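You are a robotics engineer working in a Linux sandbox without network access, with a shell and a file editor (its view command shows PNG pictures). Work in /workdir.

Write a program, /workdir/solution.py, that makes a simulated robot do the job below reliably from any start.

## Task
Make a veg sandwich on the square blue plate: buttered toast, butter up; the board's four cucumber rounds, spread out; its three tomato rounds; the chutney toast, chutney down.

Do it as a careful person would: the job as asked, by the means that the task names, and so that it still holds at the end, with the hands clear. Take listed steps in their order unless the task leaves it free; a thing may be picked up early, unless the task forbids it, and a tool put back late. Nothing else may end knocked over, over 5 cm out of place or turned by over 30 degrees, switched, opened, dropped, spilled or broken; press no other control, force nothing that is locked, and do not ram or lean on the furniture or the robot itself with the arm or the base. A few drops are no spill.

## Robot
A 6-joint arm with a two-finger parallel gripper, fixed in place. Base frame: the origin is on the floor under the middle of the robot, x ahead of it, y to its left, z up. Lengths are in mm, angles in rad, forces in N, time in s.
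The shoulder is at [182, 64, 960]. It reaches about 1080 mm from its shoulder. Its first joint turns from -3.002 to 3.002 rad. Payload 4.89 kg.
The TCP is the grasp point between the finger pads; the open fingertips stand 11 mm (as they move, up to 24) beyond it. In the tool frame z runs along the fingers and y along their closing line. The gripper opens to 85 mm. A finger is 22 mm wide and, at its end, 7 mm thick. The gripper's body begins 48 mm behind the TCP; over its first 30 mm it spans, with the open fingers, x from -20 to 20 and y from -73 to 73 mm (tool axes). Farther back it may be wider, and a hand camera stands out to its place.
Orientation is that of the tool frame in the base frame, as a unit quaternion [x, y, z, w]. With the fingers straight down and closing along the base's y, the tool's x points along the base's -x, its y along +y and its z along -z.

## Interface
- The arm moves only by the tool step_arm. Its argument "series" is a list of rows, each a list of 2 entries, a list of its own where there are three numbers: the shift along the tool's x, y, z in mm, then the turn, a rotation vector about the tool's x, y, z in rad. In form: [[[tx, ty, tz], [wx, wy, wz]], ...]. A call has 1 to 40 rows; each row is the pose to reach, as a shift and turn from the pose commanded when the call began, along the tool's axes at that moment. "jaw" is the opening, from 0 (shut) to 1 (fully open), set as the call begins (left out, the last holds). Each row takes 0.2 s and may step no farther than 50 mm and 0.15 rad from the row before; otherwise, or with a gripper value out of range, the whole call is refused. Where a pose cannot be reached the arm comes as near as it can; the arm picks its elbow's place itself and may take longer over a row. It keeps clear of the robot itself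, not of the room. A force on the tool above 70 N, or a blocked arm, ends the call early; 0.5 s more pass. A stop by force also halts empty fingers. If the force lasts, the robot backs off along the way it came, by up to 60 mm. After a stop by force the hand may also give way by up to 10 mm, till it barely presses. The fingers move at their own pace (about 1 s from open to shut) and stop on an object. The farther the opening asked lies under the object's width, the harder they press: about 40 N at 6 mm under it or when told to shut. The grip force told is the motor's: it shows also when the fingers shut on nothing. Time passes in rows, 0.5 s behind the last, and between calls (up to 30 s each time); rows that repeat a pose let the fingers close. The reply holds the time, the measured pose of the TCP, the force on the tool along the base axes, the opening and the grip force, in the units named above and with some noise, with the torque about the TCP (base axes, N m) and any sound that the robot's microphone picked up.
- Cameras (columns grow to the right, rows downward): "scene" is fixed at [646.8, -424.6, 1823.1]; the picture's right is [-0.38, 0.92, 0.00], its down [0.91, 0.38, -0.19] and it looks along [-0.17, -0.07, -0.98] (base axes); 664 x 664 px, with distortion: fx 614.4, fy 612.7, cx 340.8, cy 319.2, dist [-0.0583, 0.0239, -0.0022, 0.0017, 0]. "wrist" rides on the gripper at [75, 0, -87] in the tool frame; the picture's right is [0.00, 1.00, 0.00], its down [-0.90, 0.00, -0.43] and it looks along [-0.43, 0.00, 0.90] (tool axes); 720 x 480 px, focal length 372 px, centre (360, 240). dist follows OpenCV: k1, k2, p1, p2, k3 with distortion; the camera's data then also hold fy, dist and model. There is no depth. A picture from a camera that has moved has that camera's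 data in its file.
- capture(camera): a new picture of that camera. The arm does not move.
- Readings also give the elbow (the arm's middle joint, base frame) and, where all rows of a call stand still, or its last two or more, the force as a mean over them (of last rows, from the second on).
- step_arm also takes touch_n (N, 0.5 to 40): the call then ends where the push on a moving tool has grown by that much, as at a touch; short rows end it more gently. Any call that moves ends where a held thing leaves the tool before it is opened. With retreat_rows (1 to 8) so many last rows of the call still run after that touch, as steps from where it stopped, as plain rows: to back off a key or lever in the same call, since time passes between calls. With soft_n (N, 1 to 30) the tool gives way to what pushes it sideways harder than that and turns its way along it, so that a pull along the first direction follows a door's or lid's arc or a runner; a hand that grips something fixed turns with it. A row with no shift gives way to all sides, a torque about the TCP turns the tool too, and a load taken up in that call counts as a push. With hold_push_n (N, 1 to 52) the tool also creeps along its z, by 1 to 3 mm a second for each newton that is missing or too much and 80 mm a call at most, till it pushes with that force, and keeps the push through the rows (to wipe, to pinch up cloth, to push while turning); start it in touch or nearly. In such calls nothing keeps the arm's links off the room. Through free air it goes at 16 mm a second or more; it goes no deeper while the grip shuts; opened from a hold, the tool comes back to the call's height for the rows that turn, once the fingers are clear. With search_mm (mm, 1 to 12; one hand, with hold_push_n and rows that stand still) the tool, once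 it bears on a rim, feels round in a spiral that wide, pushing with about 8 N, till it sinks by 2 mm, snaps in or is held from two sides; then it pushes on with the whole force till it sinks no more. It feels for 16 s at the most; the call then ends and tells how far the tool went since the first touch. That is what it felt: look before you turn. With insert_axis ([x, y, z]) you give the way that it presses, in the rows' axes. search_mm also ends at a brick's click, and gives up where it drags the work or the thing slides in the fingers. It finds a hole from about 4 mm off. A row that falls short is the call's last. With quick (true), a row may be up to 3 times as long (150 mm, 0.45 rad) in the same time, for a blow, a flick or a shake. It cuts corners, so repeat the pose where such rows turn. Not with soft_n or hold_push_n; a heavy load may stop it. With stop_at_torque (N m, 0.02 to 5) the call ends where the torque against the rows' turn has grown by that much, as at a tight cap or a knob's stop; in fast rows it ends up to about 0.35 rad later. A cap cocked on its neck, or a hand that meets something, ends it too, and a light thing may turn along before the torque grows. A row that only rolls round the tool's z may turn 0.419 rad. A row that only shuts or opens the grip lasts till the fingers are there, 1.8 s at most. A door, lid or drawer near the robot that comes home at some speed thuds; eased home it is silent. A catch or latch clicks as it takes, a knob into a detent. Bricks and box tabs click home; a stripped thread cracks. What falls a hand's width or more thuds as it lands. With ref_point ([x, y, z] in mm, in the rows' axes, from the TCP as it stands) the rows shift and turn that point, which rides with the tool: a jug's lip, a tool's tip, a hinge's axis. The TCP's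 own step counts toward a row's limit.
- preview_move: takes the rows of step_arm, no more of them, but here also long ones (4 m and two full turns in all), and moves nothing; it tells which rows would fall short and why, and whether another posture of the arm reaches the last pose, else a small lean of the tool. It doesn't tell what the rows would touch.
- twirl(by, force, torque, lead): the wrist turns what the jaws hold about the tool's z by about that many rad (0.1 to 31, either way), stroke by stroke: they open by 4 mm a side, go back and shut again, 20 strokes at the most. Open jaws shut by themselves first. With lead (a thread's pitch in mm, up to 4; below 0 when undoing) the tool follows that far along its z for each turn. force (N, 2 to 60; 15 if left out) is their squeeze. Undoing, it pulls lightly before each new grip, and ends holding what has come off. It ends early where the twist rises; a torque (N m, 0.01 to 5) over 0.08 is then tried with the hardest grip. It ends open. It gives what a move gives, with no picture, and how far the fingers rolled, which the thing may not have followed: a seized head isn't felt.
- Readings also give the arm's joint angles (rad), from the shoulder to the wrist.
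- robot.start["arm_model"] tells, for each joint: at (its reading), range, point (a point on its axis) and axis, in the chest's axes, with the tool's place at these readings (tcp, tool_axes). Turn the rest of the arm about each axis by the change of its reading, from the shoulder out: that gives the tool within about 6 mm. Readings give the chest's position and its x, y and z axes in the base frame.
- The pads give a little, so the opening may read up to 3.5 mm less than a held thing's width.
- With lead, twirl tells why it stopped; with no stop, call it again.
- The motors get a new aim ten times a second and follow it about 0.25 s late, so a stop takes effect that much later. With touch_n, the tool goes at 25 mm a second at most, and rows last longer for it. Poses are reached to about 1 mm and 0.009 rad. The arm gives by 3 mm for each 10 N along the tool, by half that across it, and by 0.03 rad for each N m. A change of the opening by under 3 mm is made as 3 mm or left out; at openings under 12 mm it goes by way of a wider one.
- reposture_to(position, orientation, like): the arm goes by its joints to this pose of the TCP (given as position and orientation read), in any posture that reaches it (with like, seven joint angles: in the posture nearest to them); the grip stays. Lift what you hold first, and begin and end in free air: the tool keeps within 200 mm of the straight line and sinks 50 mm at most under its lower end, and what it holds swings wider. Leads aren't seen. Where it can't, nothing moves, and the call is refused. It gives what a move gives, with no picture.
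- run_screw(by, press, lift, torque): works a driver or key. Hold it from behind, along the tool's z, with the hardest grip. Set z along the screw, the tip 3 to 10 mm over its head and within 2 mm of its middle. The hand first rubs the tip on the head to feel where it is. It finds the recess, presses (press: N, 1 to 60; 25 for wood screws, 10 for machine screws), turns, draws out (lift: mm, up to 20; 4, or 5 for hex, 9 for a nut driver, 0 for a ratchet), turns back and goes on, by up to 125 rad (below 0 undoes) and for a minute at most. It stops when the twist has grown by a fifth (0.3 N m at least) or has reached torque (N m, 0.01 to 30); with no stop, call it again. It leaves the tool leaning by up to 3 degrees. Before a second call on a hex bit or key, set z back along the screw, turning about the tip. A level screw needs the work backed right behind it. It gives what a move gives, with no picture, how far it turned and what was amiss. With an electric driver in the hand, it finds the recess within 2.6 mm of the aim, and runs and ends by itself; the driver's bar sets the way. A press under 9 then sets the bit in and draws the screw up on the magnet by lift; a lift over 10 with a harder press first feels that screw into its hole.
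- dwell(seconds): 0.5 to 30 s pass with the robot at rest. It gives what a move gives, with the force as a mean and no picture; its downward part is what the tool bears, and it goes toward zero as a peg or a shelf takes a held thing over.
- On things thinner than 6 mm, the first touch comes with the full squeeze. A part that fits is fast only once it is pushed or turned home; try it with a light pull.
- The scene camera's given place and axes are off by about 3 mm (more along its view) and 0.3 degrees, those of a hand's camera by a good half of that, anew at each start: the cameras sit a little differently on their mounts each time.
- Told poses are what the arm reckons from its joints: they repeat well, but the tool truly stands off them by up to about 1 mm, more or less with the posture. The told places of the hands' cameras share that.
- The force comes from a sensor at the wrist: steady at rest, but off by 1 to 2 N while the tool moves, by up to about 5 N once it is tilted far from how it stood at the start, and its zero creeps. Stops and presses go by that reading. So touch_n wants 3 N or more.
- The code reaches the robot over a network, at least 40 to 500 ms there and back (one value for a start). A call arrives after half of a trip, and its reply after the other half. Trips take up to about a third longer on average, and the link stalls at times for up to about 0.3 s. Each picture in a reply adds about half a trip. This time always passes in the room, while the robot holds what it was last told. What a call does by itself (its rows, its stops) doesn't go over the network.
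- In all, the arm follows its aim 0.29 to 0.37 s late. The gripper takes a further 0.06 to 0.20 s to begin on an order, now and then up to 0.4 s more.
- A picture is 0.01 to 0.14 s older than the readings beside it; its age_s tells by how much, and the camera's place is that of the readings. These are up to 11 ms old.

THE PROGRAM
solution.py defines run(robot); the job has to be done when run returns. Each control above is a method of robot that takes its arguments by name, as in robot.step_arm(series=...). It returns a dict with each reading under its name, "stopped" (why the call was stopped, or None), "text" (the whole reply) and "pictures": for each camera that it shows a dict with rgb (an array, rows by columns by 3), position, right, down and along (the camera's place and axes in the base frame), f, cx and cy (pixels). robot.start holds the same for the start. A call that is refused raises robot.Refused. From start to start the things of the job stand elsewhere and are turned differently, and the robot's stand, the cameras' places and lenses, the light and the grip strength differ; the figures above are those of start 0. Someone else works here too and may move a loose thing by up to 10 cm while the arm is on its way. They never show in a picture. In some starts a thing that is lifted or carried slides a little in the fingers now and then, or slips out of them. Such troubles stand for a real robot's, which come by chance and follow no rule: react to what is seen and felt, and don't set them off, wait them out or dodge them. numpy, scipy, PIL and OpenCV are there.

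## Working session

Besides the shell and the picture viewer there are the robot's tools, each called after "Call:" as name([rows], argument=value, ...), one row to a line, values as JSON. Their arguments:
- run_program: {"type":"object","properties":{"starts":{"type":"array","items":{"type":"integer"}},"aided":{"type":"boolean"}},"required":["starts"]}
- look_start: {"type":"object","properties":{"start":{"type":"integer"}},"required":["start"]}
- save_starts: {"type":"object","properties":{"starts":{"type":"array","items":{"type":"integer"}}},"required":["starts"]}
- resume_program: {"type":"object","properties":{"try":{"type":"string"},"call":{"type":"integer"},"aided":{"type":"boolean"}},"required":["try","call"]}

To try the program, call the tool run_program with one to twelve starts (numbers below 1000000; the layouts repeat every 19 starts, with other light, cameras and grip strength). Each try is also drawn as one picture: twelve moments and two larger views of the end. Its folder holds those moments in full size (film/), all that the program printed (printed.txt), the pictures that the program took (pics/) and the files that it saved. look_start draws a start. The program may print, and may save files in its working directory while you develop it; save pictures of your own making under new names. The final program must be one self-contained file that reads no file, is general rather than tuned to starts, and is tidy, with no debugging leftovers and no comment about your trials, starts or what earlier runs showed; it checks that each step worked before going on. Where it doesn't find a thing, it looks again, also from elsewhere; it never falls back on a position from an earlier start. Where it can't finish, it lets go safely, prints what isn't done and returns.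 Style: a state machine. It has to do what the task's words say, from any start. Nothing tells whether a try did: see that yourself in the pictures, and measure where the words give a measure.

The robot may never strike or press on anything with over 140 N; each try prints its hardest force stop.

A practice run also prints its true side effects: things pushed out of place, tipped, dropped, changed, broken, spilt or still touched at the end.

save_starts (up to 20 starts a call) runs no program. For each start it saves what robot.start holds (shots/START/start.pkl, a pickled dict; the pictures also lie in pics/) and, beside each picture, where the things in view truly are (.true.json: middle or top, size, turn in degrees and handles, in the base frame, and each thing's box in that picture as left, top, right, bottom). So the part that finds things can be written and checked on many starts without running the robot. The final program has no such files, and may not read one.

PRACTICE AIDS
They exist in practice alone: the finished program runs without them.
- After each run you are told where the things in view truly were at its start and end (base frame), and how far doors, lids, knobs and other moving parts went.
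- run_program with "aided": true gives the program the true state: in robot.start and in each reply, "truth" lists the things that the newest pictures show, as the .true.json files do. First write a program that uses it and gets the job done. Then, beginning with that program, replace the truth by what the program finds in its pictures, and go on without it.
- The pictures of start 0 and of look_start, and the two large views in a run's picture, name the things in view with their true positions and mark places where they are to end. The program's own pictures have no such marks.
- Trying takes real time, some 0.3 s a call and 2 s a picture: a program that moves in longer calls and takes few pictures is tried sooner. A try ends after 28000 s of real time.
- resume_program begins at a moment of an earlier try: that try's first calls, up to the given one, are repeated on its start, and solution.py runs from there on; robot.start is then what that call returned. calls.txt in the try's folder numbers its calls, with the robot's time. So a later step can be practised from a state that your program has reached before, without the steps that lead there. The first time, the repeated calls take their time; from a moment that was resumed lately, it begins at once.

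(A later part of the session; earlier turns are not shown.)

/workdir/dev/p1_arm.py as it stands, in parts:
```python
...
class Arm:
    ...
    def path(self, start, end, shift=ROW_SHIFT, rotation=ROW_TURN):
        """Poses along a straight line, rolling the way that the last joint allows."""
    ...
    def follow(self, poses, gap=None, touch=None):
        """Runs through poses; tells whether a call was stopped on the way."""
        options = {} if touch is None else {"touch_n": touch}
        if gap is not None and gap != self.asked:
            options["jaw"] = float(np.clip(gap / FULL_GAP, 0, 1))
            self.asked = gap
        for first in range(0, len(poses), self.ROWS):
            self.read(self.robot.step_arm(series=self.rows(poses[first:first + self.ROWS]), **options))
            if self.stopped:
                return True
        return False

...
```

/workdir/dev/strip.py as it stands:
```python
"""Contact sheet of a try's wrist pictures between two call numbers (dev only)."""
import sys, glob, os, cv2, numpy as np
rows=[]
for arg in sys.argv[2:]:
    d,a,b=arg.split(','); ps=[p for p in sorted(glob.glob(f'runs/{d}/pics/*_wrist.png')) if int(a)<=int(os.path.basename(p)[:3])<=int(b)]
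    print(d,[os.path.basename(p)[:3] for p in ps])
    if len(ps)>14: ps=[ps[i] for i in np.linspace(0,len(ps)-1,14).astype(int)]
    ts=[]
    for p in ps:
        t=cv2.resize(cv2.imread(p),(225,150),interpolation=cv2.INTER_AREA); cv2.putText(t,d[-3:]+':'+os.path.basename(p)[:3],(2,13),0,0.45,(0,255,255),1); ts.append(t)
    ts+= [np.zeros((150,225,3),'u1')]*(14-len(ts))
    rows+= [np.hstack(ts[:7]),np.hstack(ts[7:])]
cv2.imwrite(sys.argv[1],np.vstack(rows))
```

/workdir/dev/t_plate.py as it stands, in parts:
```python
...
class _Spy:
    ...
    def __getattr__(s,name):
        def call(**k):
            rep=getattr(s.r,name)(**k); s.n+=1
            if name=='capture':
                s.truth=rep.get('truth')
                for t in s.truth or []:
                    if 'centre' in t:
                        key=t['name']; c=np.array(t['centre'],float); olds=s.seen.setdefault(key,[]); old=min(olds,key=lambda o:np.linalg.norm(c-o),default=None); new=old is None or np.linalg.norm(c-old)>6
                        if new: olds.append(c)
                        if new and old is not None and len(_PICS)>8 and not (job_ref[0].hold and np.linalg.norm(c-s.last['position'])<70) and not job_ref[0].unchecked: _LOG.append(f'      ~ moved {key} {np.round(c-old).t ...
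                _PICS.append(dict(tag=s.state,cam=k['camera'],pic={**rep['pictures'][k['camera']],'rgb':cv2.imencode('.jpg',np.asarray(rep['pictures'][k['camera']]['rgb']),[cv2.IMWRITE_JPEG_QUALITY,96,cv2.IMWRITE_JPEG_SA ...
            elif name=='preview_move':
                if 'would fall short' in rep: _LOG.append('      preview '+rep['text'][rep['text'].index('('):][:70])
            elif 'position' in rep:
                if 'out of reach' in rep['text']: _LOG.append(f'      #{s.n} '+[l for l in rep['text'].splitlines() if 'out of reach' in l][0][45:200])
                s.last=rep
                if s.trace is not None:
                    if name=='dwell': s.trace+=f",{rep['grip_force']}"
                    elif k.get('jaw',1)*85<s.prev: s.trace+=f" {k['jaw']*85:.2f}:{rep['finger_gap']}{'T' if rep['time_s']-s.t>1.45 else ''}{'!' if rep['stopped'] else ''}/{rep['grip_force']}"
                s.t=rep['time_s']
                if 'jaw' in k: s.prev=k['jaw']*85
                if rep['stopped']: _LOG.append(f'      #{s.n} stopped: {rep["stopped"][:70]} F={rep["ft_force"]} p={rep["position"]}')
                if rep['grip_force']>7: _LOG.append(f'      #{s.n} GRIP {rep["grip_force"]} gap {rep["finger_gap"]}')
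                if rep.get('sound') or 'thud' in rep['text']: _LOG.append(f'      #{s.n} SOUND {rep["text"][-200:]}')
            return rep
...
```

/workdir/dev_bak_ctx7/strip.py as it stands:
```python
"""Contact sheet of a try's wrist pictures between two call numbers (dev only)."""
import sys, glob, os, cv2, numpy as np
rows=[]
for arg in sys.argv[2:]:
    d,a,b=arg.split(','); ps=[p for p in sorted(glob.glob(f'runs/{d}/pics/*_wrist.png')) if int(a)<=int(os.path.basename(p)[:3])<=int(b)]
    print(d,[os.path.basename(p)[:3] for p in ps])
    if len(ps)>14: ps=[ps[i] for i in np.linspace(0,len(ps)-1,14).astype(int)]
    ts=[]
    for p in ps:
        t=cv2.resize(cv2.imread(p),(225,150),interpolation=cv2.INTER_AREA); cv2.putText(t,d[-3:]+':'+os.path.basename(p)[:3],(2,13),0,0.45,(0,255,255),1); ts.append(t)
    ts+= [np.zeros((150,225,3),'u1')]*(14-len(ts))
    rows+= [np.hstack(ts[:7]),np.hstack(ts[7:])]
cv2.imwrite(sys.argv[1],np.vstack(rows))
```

Call:
run_program(starts=[500,501,502,503,504,505,506,507,508,509,510,511])

```text
start 500: the program ran to its end; ended at 630 s after 539 calls; force stops 0; side effects: none; picture: runs/042_start500/film.png
truly, at the start (base frame, mm): buttered toast middle [220.0, -507.0, 816.0], turned 175.0 degrees; cucumber round middle [559.0, -621.0, 775.0], turned -178.0 degrees; cucumber round middle [483.0, -631.0, 772.0], turned -25.0 degrees; cucumber round middle [477.0, -509.0, 774.0], turned -109.0 degrees; cucumber round middle [261.0, -430.0, 763.0], turned 115.0 degrees; tomato round middle [776.0, -624.0, 774.0], turned 78.0 degrees; tomato round middle [543.0, -557.0, 776.0], turned 52.0 degrees; tomato round middle [439.0, -436.0, 764.0], turned -88.0 degrees; chutney toast middle [215.0,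 -563.0, 816.0], turned 175.0 degrees; square blue plate middle [390.0, -555.0, 764.0], turned -180.0 degrees; toast rack middle [218.0, -535.0, 784.0], turned 175.0 degrees; steel chutney spoon middle [129.0, -788.0, 766.0], turned 84.0 degrees; bread slice middle [282.0, -788.0, 786.0]; bread slice middle [280.0, -791.0, 773.0]; plate of spare bread middle [280.0, -790.0, 769.0], turned 40.0 degrees
truly, at the end (base frame, mm): buttered toast middle [390.0, -554.0, 771.0], turned 0.0 degrees; chutney toast middle [393.0, -553.0, 799.0], turned 180.0 degrees; square blue plate middle [390.0, -555.0, 764.0], turned 180.0 degrees; block of soft butter middle [489.0, -765.0, 777.0]; steel butter dish middle [490.0, -765.0, 767.0], turned 0.0 degrees; pale wooden board middle [637.0, -542.0, 766.0], turned -179.0 degrees; bread slice middle [282.0, -788.0, 786.0]; bread slice middle [280.0, -791.0, 773.0]; steel bowl of green chutney middle [650.0, -722.0, 782.0], turned 0.0 degrees; plate of spare bread middle [280.0, -790.0, 769.0], turned 40.0 degrees; steel chutney spoon middle [129.0, -788.0, 766.0], turned 84.0 degrees

start 501: the program ran to its end; ended at 668 s after 504 calls; force stops 0; side effects: none; picture: runs/042_start501/film.png
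truly, at the start (base frame, mm): buttered toast middle [125.0, -581.0, 816.0], turned -177.0 degrees; cucumber round middle [724.0, -591.0, 763.0], turned -175.0 degrees; cucumber round middle [383.0, -536.0, 763.0], turned -67.0 degrees; cucumber round middle [564.0, -708.0, 775.0], turned 44.0 degrees; cucumber round middle [500.0, -572.0, 775.0], turned -160.0 degrees; tomato round middle [594.0, -533.0, 764.0], turned 74.0 degrees; tomato round middle [375.0, -721.0, 770.0], turned -110.0 degrees; tomato round middle [650.0, -694.0, 776.0], turned 142.0 degrees; chutney toast middle [128.0, -637.0, 816.0], turned -177.0 degrees; square blue plate middle [290.0, -655.0, 764.0], turned 180.0 degrees; toast rack middle [127.0, -609.0, 784.0], turned -177.0 degrees; pale wooden board middle [545.0, -645.0, 766.0], turned -180.0 degrees
truly, at the end (base frame, mm): buttered toast middle [286.0, -654.0, 771.0], turned 0.0 degrees; chutney toast middle [286.0, -653.0, 799.0], turned 89.0 degrees; square blue plate middle [290.0, -655.0, 764.0], turned 180.0 degrees; toast rack middle [127.0, -609.0, 784.0], turned -177.0 degrees; pale wooden board middle [545.0, -645.0, 766.0], turned -180.0 degrees; bread slice middle [182.0, -888.0, 786.0]; bread slice middle [180.0, -891.0, 773.0]; block of soft butter middle [389.0, -865.0, 777.0]; plate of spare bread middle [180.0, -890.0, 769.0], turned 40.0 degrees; steel butter dish middle [390.0, -865.0, 767.0], turned 0.0 degrees; steel chutney spoon middle [29.0, -888.0, 766.0], turned 84.0 degrees

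start 502: the program ran to its end; ended at 790 s after 535 calls; force stops 0; side effects: none; picture: runs/042_start502/film.png
truly, at the start (base frame, mm): buttered toast middle [316.0, -424.0, 816.0], turned 174.0 degrees; cucumber round middle [892.0, -432.0, 775.0], turned 89.0 degrees; cucumber round middle [551.0, -411.0, 768.0], turned 80.0 degrees; cucumber round middle [436.0, -375.0, 763.0], turned 154.0 degrees; cucumber round middle [686.0, -450.0, 775.0], turned 20.0 degrees; tomato round middle [778.0, -455.0, 776.0], turned 113.0 degrees; tomato round middle [856.0, -568.0, 776.0], turned 73.0 degrees; tomato round middle [697.0, -384.0, 764.0], turned -85.0 degrees; chutney toast middle [310.0, -480.0, 816.0], turned 174.0 degrees; square blue plate middle [500.0, -504.0, 764.0], turned -179.0 degrees; toast rack middle [313.0, -452.0, 784.0], turned 174.0 degrees; steel chutney spoon middle [229.0, -738.0, 766.0], turned 84.0 degrees
truly, at the end (base frame, mm): buttered toast middle [498.0, -503.0, 771.0], turned 1.0 degrees; chutney toast middle [496.0, -502.0, 799.0], turned -179.0 degrees; square blue plate middle [500.0, -504.0, 764.0], turned -179.0 degrees; toast rack middle [313.0, -452.0, 784.0], turned 174.0 degrees; bread slice middle [382.0, -738.0, 786.0]; bread slice middle [380.0, -741.0, 773.0]; plate of spare bread middle [380.0, -740.0, 769.0], turned 40.0 degrees; block of soft butter middle [589.0, -715.0, 777.0]; steel butter dish middle [590.0, -715.0, 767.0], turned 0.0 degrees; steel chutney spoon middle [229.0, -738.0, 766.0], turned 84.0 degrees; pale wooden board middle [745.0, -495.0, 766.0], turned -180.0 degrees; steel bowl of green chutney middle [750.0, -672.0, 782.0], turned 0.0 degrees; cucumber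 slice middle [421.0, -951.0, 766.0], turned -114.0 degrees

start 503: the program ran to its end; ended at 541 s after 475 calls; force stops 0; side effects: none; picture: runs/042_start503/film.png
truly, at the start (base frame, mm): buttered toast middle [196.0, -531.0, 816.0], turned 180.0 degrees; cucumber round middle [762.0, -480.0, 775.0], turned -120.0 degrees; cucumber round middle [659.0, -559.0, 775.0], turned 11.0 degrees; cucumber round middle [455.0, -630.0, 763.0], turned 125.0 degrees; cucumber round middle [579.0, -425.0, 763.0], turned 18.0 degrees; tomato round middle [749.0, -615.0, 776.0], turned 43.0 degrees; tomato round middle [643.0, -630.0, 774.0], turned 59.0 degrees; tomato round middle [562.0, -555.0, 776.0], turned -117.0 degrees; chutney toast middle [195.0, -587.0, 816.0], turned 180.0 degrees; square blue plate middle [386.0, -533.0, 764.0], turned -118.0 degrees; toast rack middle [195.0, -559.0, 784.0], turned 180.0 degrees
truly, at the end (base frame, mm): buttered toast middle [384.0, -535.0, 771.0], turned 62.0 degrees; chutney toast middle [381.0, -536.0, 799.0], turned -118.0 degrees; square blue plate middle [386.0, -533.0, 764.0], turned -118.0 degrees; pale wooden board middle [645.0, -545.0, 766.0], turned -180.0 degrees; toast rack middle [195.0, -559.0, 784.0], turned 180.0 degrees; block of soft butter middle [489.0, -765.0, 777.0]; steel butter dish middle [490.0, -765.0, 767.0], turned 0.0 degrees; steel bowl of green chutney middle [650.0, -722.0, 782.0], turned 0.0 degrees; bread slice middle [282.0, -788.0, 786.0]; bread slice middle [280.0, -791.0, 773.0]; plate of spare bread middle [280.0, -790.0, 769.0], turned 40.0 degrees

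start 504: the program ran to its end; ended at 785 s after 494 calls; force stops 0; side effects: none; picture: runs/042_start504/film.png
truly, at the start (base frame, mm): buttered toast middle [318.0, -511.0, 816.0], turned 177.0 degrees; cucumber round middle [851.0, -435.0, 763.0], turned 99.0 degrees; cucumber round middle [588.0, -467.0, 774.0], turned -165.0 degrees; cucumber round middle [620.0, -552.0, 775.0], turned 156.0 degrees; cucumber round middle [517.0, -624.0, 763.0], turned 159.0 degrees; tomato round middle [877.0, -560.0, 776.0], turned -124.0 degrees; tomato round middle [779.0, -594.0, 776.0], turned -18.0 degrees; tomato round middle [793.0, -482.0, 776.0], turned -3.0 degrees; chutney toast middle [315.0, -567.0, 816.0], turned 177.0 degrees; square blue plate middle [482.0, -512.0, 764.0], turned -106.0 degrees; toast rack middle [317.0, -539.0, 784.0], turned 177.0 degrees
truly, at the end (base frame, mm): buttered toast middle [483.0, -513.0, 771.0], turned -15.0 degrees; chutney toast middle [482.0, -516.0, 799.0], turned 165.0 degrees; square blue plate middle [482.0, -512.0, 764.0], turned -106.0 degrees; toast rack middle [317.0, -539.0, 784.0], turned 177.0 degrees; bread slice middle [382.0, -788.0, 786.0]; bread slice middle [380.0, -791.0, 773.0]; plate of spare bread middle [380.0, -790.0, 769.0], turned 40.0 degrees; steel chutney spoon middle [229.0, -788.0, 766.0], turned 84.0 degrees; block of soft butter middle [589.0, -765.0, 777.0]; steel butter dish middle [590.0, -765.0, 767.0], turned 0.0 degrees; pale wooden board middle [745.0, -545.0, 766.0], turned 180.0 degrees

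start 505: the program ran to its end; ended at 678 s after 524 calls; force stops 0; side effects: none; picture: runs/042_start505/film.png
truly, at the start (base frame, mm): buttered toast middle [139.0, -367.0, 816.0], turned 177.0 degrees; cucumber round middle [560.0, -411.0, 775.0], turned -172.0 degrees; cucumber round middle [750.0, -403.0, 771.0], turned -126.0 degrees; cucumber round middle [386.0, -349.0, 763.0], turned -126.0 degrees; cucumber round middle [515.0, -502.0, 775.0], turned -35.0 degrees; tomato round middle [670.0, -482.0, 776.0], turned 44.0 degrees; tomato round middle [400.0, -519.0, 769.0], turned -61.0 degrees; tomato round middle [509.0, -340.0, 764.0], turned 82.0 degrees; chutney toast middle [136.0, -423.0, 816.0], turned 177.0 degrees; square blue plate middle [307.0, -459.0, 764.0], turned -180.0 degrees; bread slice middle [232.0, -688.0, 786.0]; bread slice middle [230.0, -691.0, 773.0]; plate of spare bread middle [230.0, -690.0, 769.0], turned 40.0 degrees; block of soft butter middle [439.0, -665.0, 777.0]; toast rack middle [137.0, -395.0, 784.0], turned 177.0 degrees; steel butter dish middle [440.0, -665.0, 767.0], turned 0.0 degrees
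truly, at the end (base frame, mm): buttered toast middle [306.0, -459.0, 771.0], turned -89.0 degrees; chutney toast middle [306.0, -458.0, 799.0], turned 90.0 degrees; square blue plate middle [307.0, -459.0, 764.0], turned -180.0 degrees; toast rack middle [137.0, -395.0, 784.0], turned 177.0 degrees; bread slice middle [232.0, -688.0, 786.0]; bread slice middle [230.0, -691.0, 773.0]; plate of spare bread middle [230.0, -690.0, 769.0], turned 40.0 degrees; steel chutney spoon middle [79.0, -688.0, 766.0], turned 84.0 degrees; block of soft butter middle [439.0, -665.0, 777.0]; steel butter dish middle [440.0, -665.0, 767.0], turned 0.0 degrees; pale wooden board middle [595.0, -445.0, 766.0], turned -180.0 degrees

start 506: the program ran to its end; ended at 715 s after 487 calls; force stops 0; side effects: none; picture: runs/042_start506/film.png
truly, at the start (base frame, mm): buttered toast middle [166.0, -509.0, 816.0], turned -170.0 degrees; cucumber round middle [681.0, -413.0, 763.0], turned 137.0 degrees; cucumber round middle [588.0, -475.0, 775.0], turned -62.0 degrees; cucumber round middle [819.0, -456.0, 763.0], turned 168.0 degrees; cucumber round middle [285.0, -468.0, 769.0], turned -69.0 degrees; tomato round middle [744.0, -577.0, 776.0], turned 80.0 degrees; tomato round middle [645.0, -582.0, 776.0], turned -84.0 degrees; tomato round middle [565.0, -601.0, 776.0], turned -24.0 degrees; chutney toast middle [176.0, -564.0, 816.0], turned -170.0 degrees; square blue plate middle [363.0, -558.0, 764.0], turned 179.0 degrees; toast rack middle [171.0, -536.0, 784.0], turned -170.0 degrees
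truly, at the end (base frame, mm): buttered toast middle [364.0, -558.0, 771.0], turned -2.0 degrees; chutney toast middle [365.0, -557.0, 799.0], turned 179.0 degrees; square blue plate middle [363.0, -558.0, 764.0], turned 179.0 degrees; block of soft butter middle [489.0, -765.0, 777.0]; steel butter dish middle [490.0, -765.0, 767.0], turned 0.0 degrees; bread slice middle [282.0, -788.0, 786.0]; bread slice middle [280.0, -791.0, 773.0]; plate of spare bread middle [280.0, -790.0, 769.0], turned 40.0 degrees; pale wooden board middle [645.0, -545.0, 766.0], turned -180.0 degrees; steel bowl of green chutney middle [650.0, -722.0, 782.0], turned 0.0 degrees; steel chutney spoon middle [129.0, -788.0, 766.0], turned 84.0 degrees

start 507: the program ran to its end; ended at 610 s after 514 calls; force stops 0; side effects: none; picture: runs/042_start507/film.png
truly, at the start (base frame, mm): buttered toast middle [636.0, 508.0, 816.0], turned 9.0 degrees; cucumber round middle [42.0, 467.0, 775.0], turned 162.0 degrees; cucumber round middle [245.0, 589.0, 775.0], turned -156.0 degrees; cucumber round middle [220.0, 515.0, 775.0], turned -110.0 degrees; cucumber round middle [338.0, 462.0, 763.0], turned 12.0 degrees; tomato round middle [108.0, 551.0, 776.0], turned 153.0 degrees; tomato round middle [8.0, 618.0, 775.0], turned -83.0 degrees; tomato round middle [241.0, 432.0, 764.0], turned -5.0 degrees; chutney toast middle [627.0, 563.0, 816.0], turned 9.0 degrees; square blue plate middle [430.0, 547.0, 764.0], turned 3.0 degrees; pale wooden board middle [155.0, 545.0, 766.0], turned 0.0 degrees; sugar pot middle [-95.0, 490.0, 781.0], turned 0.0 degrees; brass bowl middle [-73.0, 600.0, 780.0], turned 0.0 degrees; steel bowl of green chutney middle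 [150.0, 722.0, 782.0], turned 180.0 degrees; brass tumbler middle [-186.0, 490.0, 797.0], turned 0.0 degrees
truly, at the end (base frame, mm): buttered toast middle [429.0, 548.0, 771.0], turned -177.0 degrees; chutney toast middle [433.0, 548.0, 799.0], turned 3.0 degrees; square blue plate middle [430.0, 547.0, 764.0], turned 3.0 degrees; block of soft butter middle [311.0, 765.0, 777.0]; bread slice middle [518.0, 788.0, 786.0]; steel butter dish middle [310.0, 765.0, 767.0], turned -180.0 degrees; bread slice middle [520.0, 791.0, 773.0]; plate of spare bread middle [520.0, 790.0, 769.0], turned -140.0 degrees; toast rack middle [631.0, 536.0, 784.0], turned 9.0 degrees; pale wooden board middle [155.0, 545.0, 766.0], turned 0.0 degrees; steel bowl of green chutney middle [150.0, 722.0, 782.0], turned 180.0 degrees; steel chutney spoon middle [671.0, 788.0, 766.0], turned -96.0 degrees; cucumber slice middle [479.0, 1001.0, 766.0], turned 66.0 degrees
truly, parts that move: tomato ketchup bottle flip lid turns from 0 (shut) to 150 (open) degrees: -0 at the start, -0 to -0 on the way, -0 at the end

start 508: the program ran to its end; ended at 650 s after 499 calls; force stops 0; side effects: none; picture: runs/042_start508/film.png
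truly, at the start (base frame, mm): buttered toast middle [282.0, -482.0, 816.0], turned 177.0 degrees; cucumber round middle [694.0, -452.0, 771.0], turned -134.0 degrees; cucumber round middle [846.0, -493.0, 773.0], turned 27.0 degrees; cucumber round middle [465.0, -453.0, 764.0], turned -34.0 degrees; cucumber round middle [559.0, -602.0, 775.0], turned 13.0 degrees; tomato round middle [808.0, -610.0, 776.0], turned 115.0 degrees; tomato round middle [573.0, -485.0, 776.0], turned -110.0 degrees; tomato round middle [658.0, -573.0, 776.0], turned -87.0 degrees; chutney toast middle [280.0, -538.0, 816.0], turned 177.0 degrees; square blue plate middle [454.0, -511.0, 769.0], turned -97.0 degrees; toast rack middle [281.0, -510.0, 784.0], turned 177.0 degrees; steel chutney spoon middle [179.0, -788.0, 766.0], turned 84.0 degrees; bread slice middle [332.0, -788.0, 786.0]
truly, at the end (base frame, mm): buttered toast middle [451.0, -553.0, 771.0], turned -6.0 degrees; chutney toast middle [450.0, -551.0, 799.0], turned 174.0 degrees; square blue plate middle [449.0, -553.0, 764.0], turned -97.0 degrees; block of soft butter middle [539.0, -765.0, 777.0]; steel butter dish middle [540.0, -765.0, 767.0], turned 0.0 degrees; pale wooden board middle [695.0, -545.0, 766.0], turned 180.0 degrees; toast rack middle [281.0, -510.0, 784.0], turned 177.0 degrees; bread slice middle [332.0, -788.0, 786.0]; steel bowl of green chutney middle [700.0, -722.0, 782.0], turned 0.0 degrees; bread slice middle [330.0, -791.0, 773.0]; plate of spare bread middle [330.0, -790.0, 769.0], turned 40.0 degrees; steel chutney spoon middle [179.0, -788.0, 766.0], turned 84.0 degrees

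start 509: the program ran to its end; ended at 718 s after 535 calls; force stops 0; side effects: none; picture: runs/042_start509/film.png
truly, at the start (base frame, mm): buttered toast middle [153.0, -400.0, 816.0], turned -179.0 degrees; cucumber round middle [428.0, -507.0, 769.0], turned 45.0 degrees; cucumber round middle [544.0, -340.0, 763.0], turned 20.0 degrees; cucumber round middle [376.0, -360.0, 768.0], turned 6.0 degrees; cucumber round middle [462.0, -385.0, 775.0], turned -27.0 degrees; tomato round middle [739.0, -501.0, 776.0], turned 19.0 degrees; tomato round middle [641.0, -451.0, 776.0], turned 93.0 degrees; tomato round middle [660.0, -366.0, 776.0], turned 87.0 degrees; chutney toast middle [154.0, -456.0, 816.0], turned -179.0 degrees; square blue plate middle [340.0, -455.0, 764.0], turned 180.0 degrees; pale wooden board middle [595.0, -445.0, 766.0], turned 180.0 degrees
truly, at the end (base frame, mm): buttered toast middle [339.0, -454.0, 771.0], turned -90.0 degrees; chutney toast middle [339.0, -457.0, 799.0], turned 90.0 degrees; square blue plate middle [340.0, -455.0, 764.0], turned 180.0 degrees; toast rack middle [154.0, -428.0, 784.0], turned -179.0 degrees; bread slice middle [232.0, -688.0, 786.0]; bread slice middle [230.0, -691.0, 773.0]; plate of spare bread middle [230.0, -690.0, 769.0], turned 40.0 degrees; steel chutney spoon middle [79.0, -688.0, 766.0], turned 84.0 degrees; block of soft butter middle [439.0, -665.0, 777.0]; steel butter dish middle [440.0, -665.0, 767.0], turned 0.0 degrees; pale wooden board middle [595.0, -445.0, 766.0], turned -180.0 degrees

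start 510: the program ran to its end; ended at 645 s after 554 calls; force stops 0; side effects: none; picture: runs/042_start510/film.png
truly, at the start (base frame, mm): buttered toast middle [142.0, -502.0, 816.0], turned 174.0 degrees; cucumber round middle [744.0, -436.0, 763.0], turned 113.0 degrees; cucumber round middle [742.0, -507.0, 775.0], turned -128.0 degrees; cucumber round middle [660.0, -432.0, 763.0], turned 67.0 degrees; cucumber round middle [589.0, -482.0, 775.0], turned 7.0 degrees; tomato round middle [442.0, -579.0, 773.0], turned -88.0 degrees; tomato round middle [363.0, -419.0, 764.0], turned 15.0 degrees; tomato round middle [668.0, -524.0, 776.0], turned 134.0 degrees; chutney toast middle [136.0, -558.0, 816.0], turned 174.0 degrees; square blue plate middle [326.0, -553.0, 764.0], turned 90.0 degrees
truly, at the end (base frame, mm): buttered toast middle [330.0, -554.0, 771.0], turned 1.0 degrees; chutney toast middle [329.0, -549.0, 799.0], turned 90.0 degrees; square blue plate middle [326.0, -553.0, 764.0], turned 90.0 degrees; toast rack middle [139.0, -530.0, 784.0], turned 174.0 degrees; bread slice middle [232.0, -788.0, 786.0]; bread slice middle [230.0, -791.0, 773.0]; plate of spare bread middle [230.0, -790.0, 769.0], turned 40.0 degrees; steel chutney spoon middle [79.0, -788.0, 766.0], turned 84.0 degrees; block of soft butter middle [439.0, -765.0, 777.0]; steel butter dish middle [440.0, -765.0, 767.0], turned 0.0 degrees; pale wooden board middle [595.0, -545.0, 766.0], turned -180.0 degrees

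start 511: the program ran to its end; ended at 642 s after 534 calls; force stops 0; side effects: none; picture: runs/042_start511/film.png
truly, at the start (base frame, mm): buttered toast middle [251.0, -459.0, 816.0], turned 153.0 degrees; cucumber round middle [825.0, -426.0, 775.0], turned 20.0 degrees; cucumber round middle [570.0, -447.0, 775.0], turned -179.0 degrees; cucumber round middle [387.0, -389.0, 769.0], turned 2.0 degrees; cucumber round middle [645.0, -439.0, 775.0], turned -123.0 degrees; tomato round middle [807.0, -547.0, 776.0], turned 59.0 degrees; tomato round middle [725.0, -566.0, 776.0], turned -127.0 degrees; tomato round middle [547.0, -516.0, 775.0], turned -138.0 degrees; chutney toast middle [225.0, -509.0, 816.0], turned 153.0 degrees; square blue plate middle [418.0, -474.0, 764.0], turned 27.0 degrees
truly, at the end (base frame, mm): buttered toast middle [417.0, -477.0, 771.0], turned -63.0 degrees; chutney toast middle [416.0, -476.0, 799.0], turned 109.0 degrees; square blue plate middle [418.0, -474.0, 764.0], turned 27.0 degrees; toast rack middle [238.0, -484.0, 784.0], turned 153.0 degrees; bread slice middle [332.0, -738.0, 786.0]; bread slice middle [330.0, -741.0, 773.0]; plate of spare bread middle [330.0, -740.0, 769.0], turned 40.0 degrees; steel chutney spoon middle [179.0, -738.0, 766.0], turned 84.0 degrees; block of soft butter middle [539.0, -715.0, 777.0]; steel butter dish middle [540.0, -715.0, 767.0], turned 0.0 degrees; pale wooden board middle [695.0, -495.0, 766.0], turned -180.0 degrees
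```

```bash
cd /workdir && md5sum solution.py runs/042_start500/solution.py && cat runs/042_start5*/printed.txt | wc -c; python dev/verify.py 042 /tmp/v42.png 500,390,-555 501,290,-655 502,500,-504 503,386,-533 504,482,-512 505,307,-459 506,363,-558 507,430,547 508,449,-553 509,340,-455 510,326,-553 511,418,-474
```

```text
08f383257031375fb700c83ce92bcdb9  solution.py
08f383257031375fb700c83ce92bcdb9  runs/042_start500/solution.py
0
500 round checks 8 scene pictures 3
501 round checks 7 scene pictures 3
502 round checks 8 scene pictures 4
503 round checks 7 scene pictures 3
504 round checks 8 scene pictures 3
505 round checks 7 scene pictures 3
506 round checks 7 scene pictures 3
507 round checks 7 scene pictures 3
508 round checks 7 scene pictures 4
509 round checks 7 scene pictures 3
510 round checks 8 scene pictures 3
511 round checks 7 scene pictures 3
```

View /tmp/v42.png

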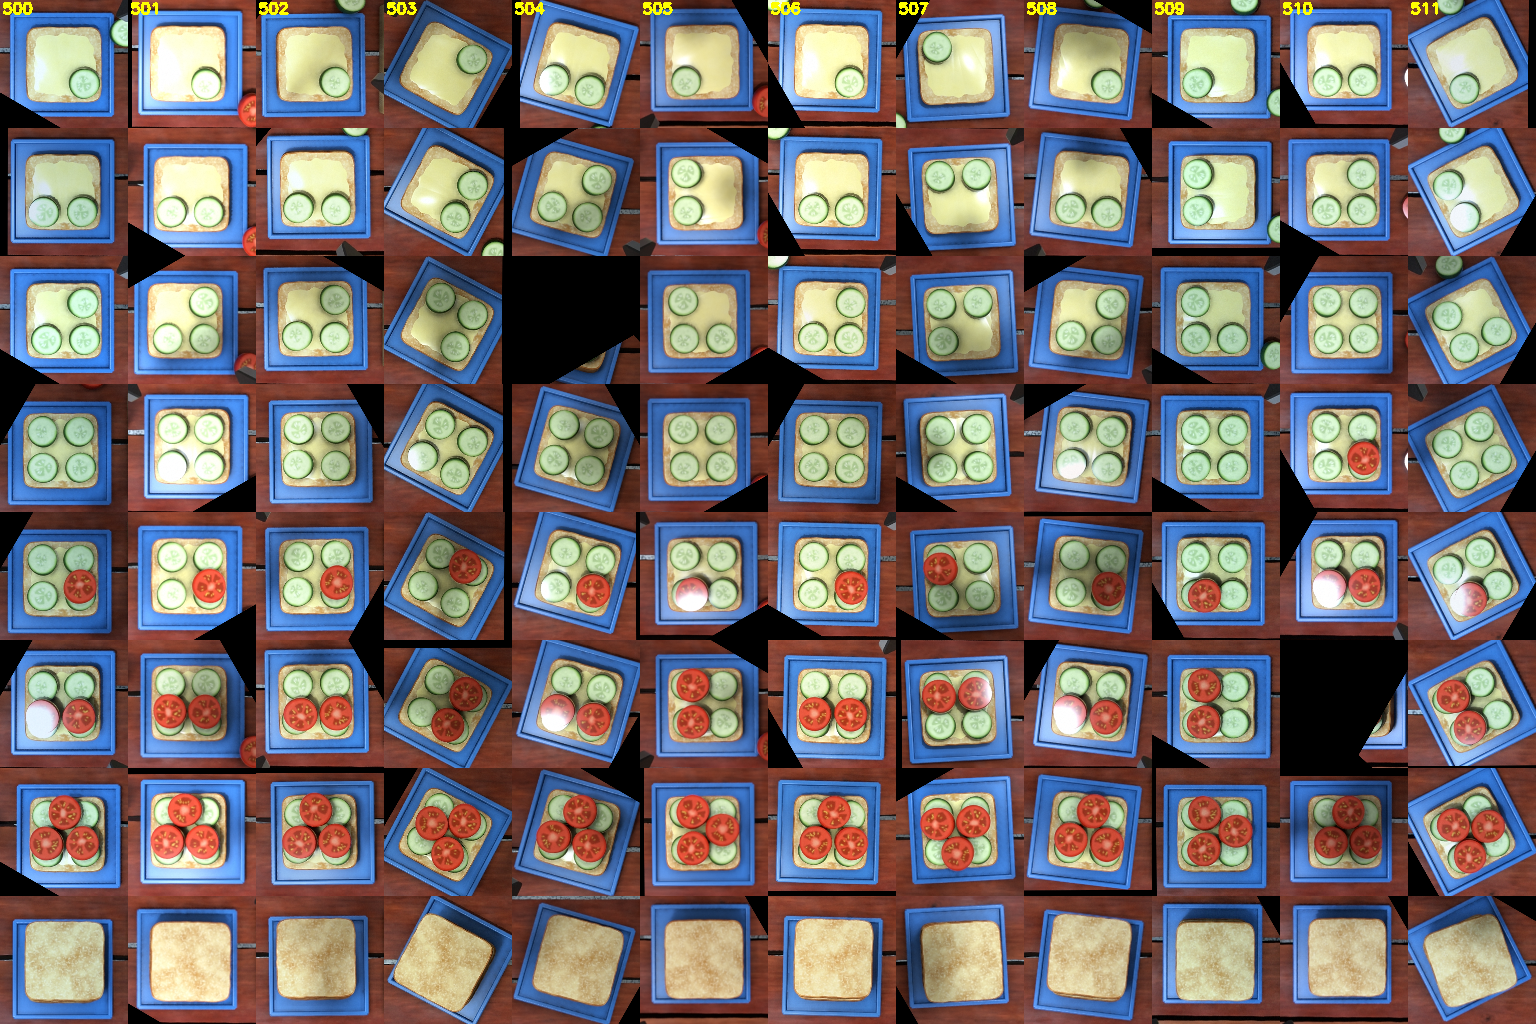

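```bash
cd /workdir && ls runs/042_start502/pics/*_scene.png; n=$(ls runs/042_start502/pics/*_scene.png | tail -1 | xargs basename | cut -c1-3); n=$((10#$n)); ls runs/042_start506/pics | grep wrist.png | cut -c1-3 | tr '\n' ' '; python dev/strip.py /tmp/s.png 042_start502,$((n-45)),$((n+25)) 042_start506,95,190
```

```text
runs/042_start502/pics/000_scene.png
runs/042_start502/pics/003_scene.png
runs/042_start502/pics/010_scene.png
runs/042_start502/pics/221_scene.png
000 006 009 013 016 020 022 026 028 040 042 046 048 052 092 104 106 110 112 115 167 176 179 182 184 187 218 227 229 232 235 238 265 274 276 279 281 284 326 335 337 340 342 345 391 399 401 404 406 410 452 460 462 465 467 470 493 502 504 507 509 512 521 534 536 042_start502 ['218', '220', '224', '226', '229', '232', '235', '237', '240', '245']
042_start506 ['104', '106', '110', '112', '115', '167', '176', '179', '182', '184', '187']
```

View /tmp/s.png

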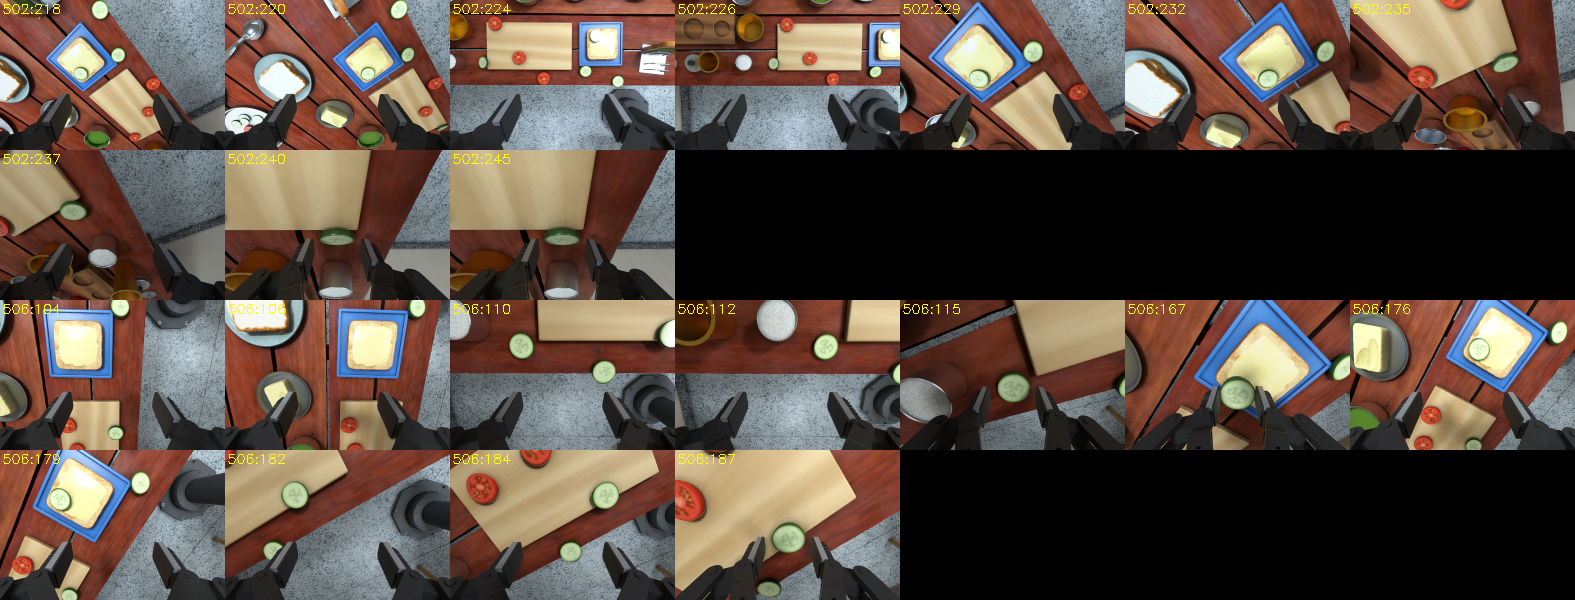

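```bash
cd /workdir && python dev/strip.py /tmp/s.png 042_start502,140,220 && awk '$1>=140 && $1<=200' runs/042_start502/calls.txt | sed 's/ s / /; s/step_arm/S/; s/dwell/d/; s/capture/CAP/; s/preview_move/p/' | tr '\n' ';'; python - <<'EOF'
import cv2, numpy as np, glob, os
d='runs/042_start502/pics/'
ps=[p for p in sorted(glob.glob(d+'*_wrist.png')) if int(os.path.basename(p)[:3])<218][-3:]
print(ps)
top=np.hstack([cv2.resize(cv2.imread(p),(480,320)) for p in ps])
sc=[cv2.imread(d+n) for n in ('010_scene.png','221_scene.png')]
bot=np.hstack(sc+[np.zeros((664,1440-1328,3),'u1')])
cv2.imwrite('/tmp/s2.png',np.vstack([top,bot]))
EOF
```

```text
042_start502 ['145', '154', '156', '159', '162', '165', '218', '220']
140 213.1 S;141 214.5 d;142 216.0 S;143 217.4 S;144 218.9 d;145 220.3 S;146 221.8 S;147 223.2 d;148 224.6 d;149 226.1 S;150 227.6 S;151 228.9 d;152 230.4 S;153 231.8 S;154 233.2 d;155 234.7 S;156 236.2 S;157 237.5 d;158 238.9 S;159 240.4 S;160 241.8 d;161 243.2 S;162 244.7 S;163 246.1 d;164 247.6 S;165 249.0 S;166 250.5 d;167 251.8 d;168 253.2 d;169 254.6 d;170 255.9 d;171 257.3 S;172 258.8 S;173 260.2 d;174 261.7 S;175 263.1 S;176 264.5 d;177 266.0 S;178 267.5 S;179 268.9 d;180 270.3 S;181 271.9 S;182 273.4 S;183 273.9 p;184 277.2 S;185 277.6 CAP;186 280.0 S;187 280.4 CAP;188 281.1 CAP;189 282.1 p;190 286.8 S;191 287.2 CAP;192 289.7 S;193 290.1 CAP;194 290.7 p;195 295.4 S;196 295.8 CAP;197 297.9 S;198 298.2 CAP;199 300.3 p;200 303.8 S;['runs/042_start502/pics/159_wrist.png', 'runs/042_start502/pics/162_wrist.png', 'runs/042_start502/pics/165_wrist.png']
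```

View /tmp/s2.png

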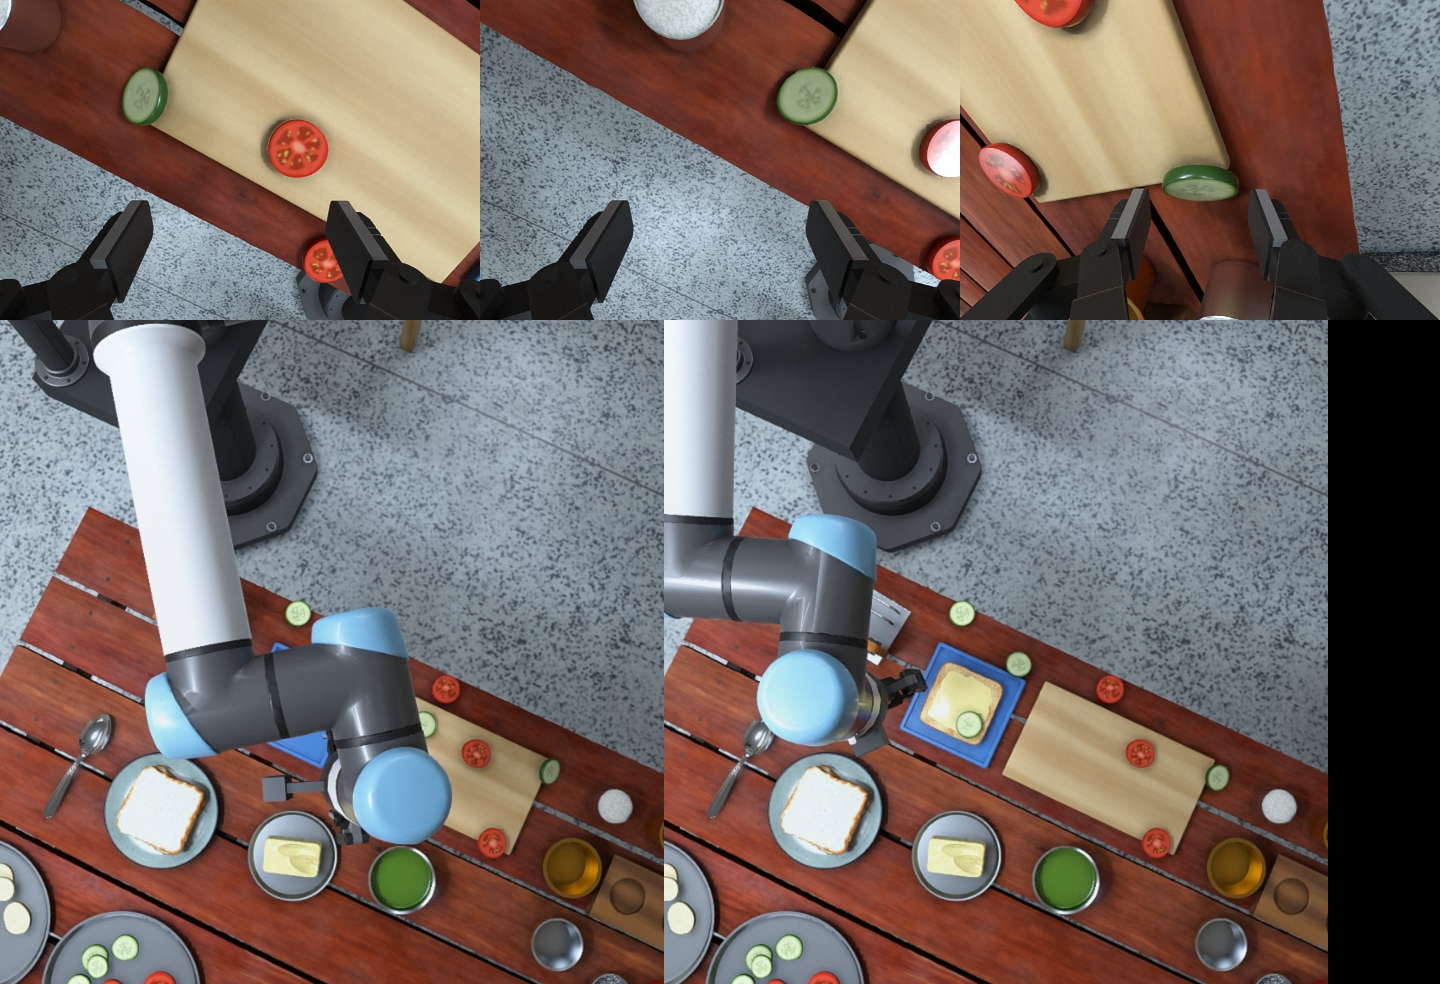

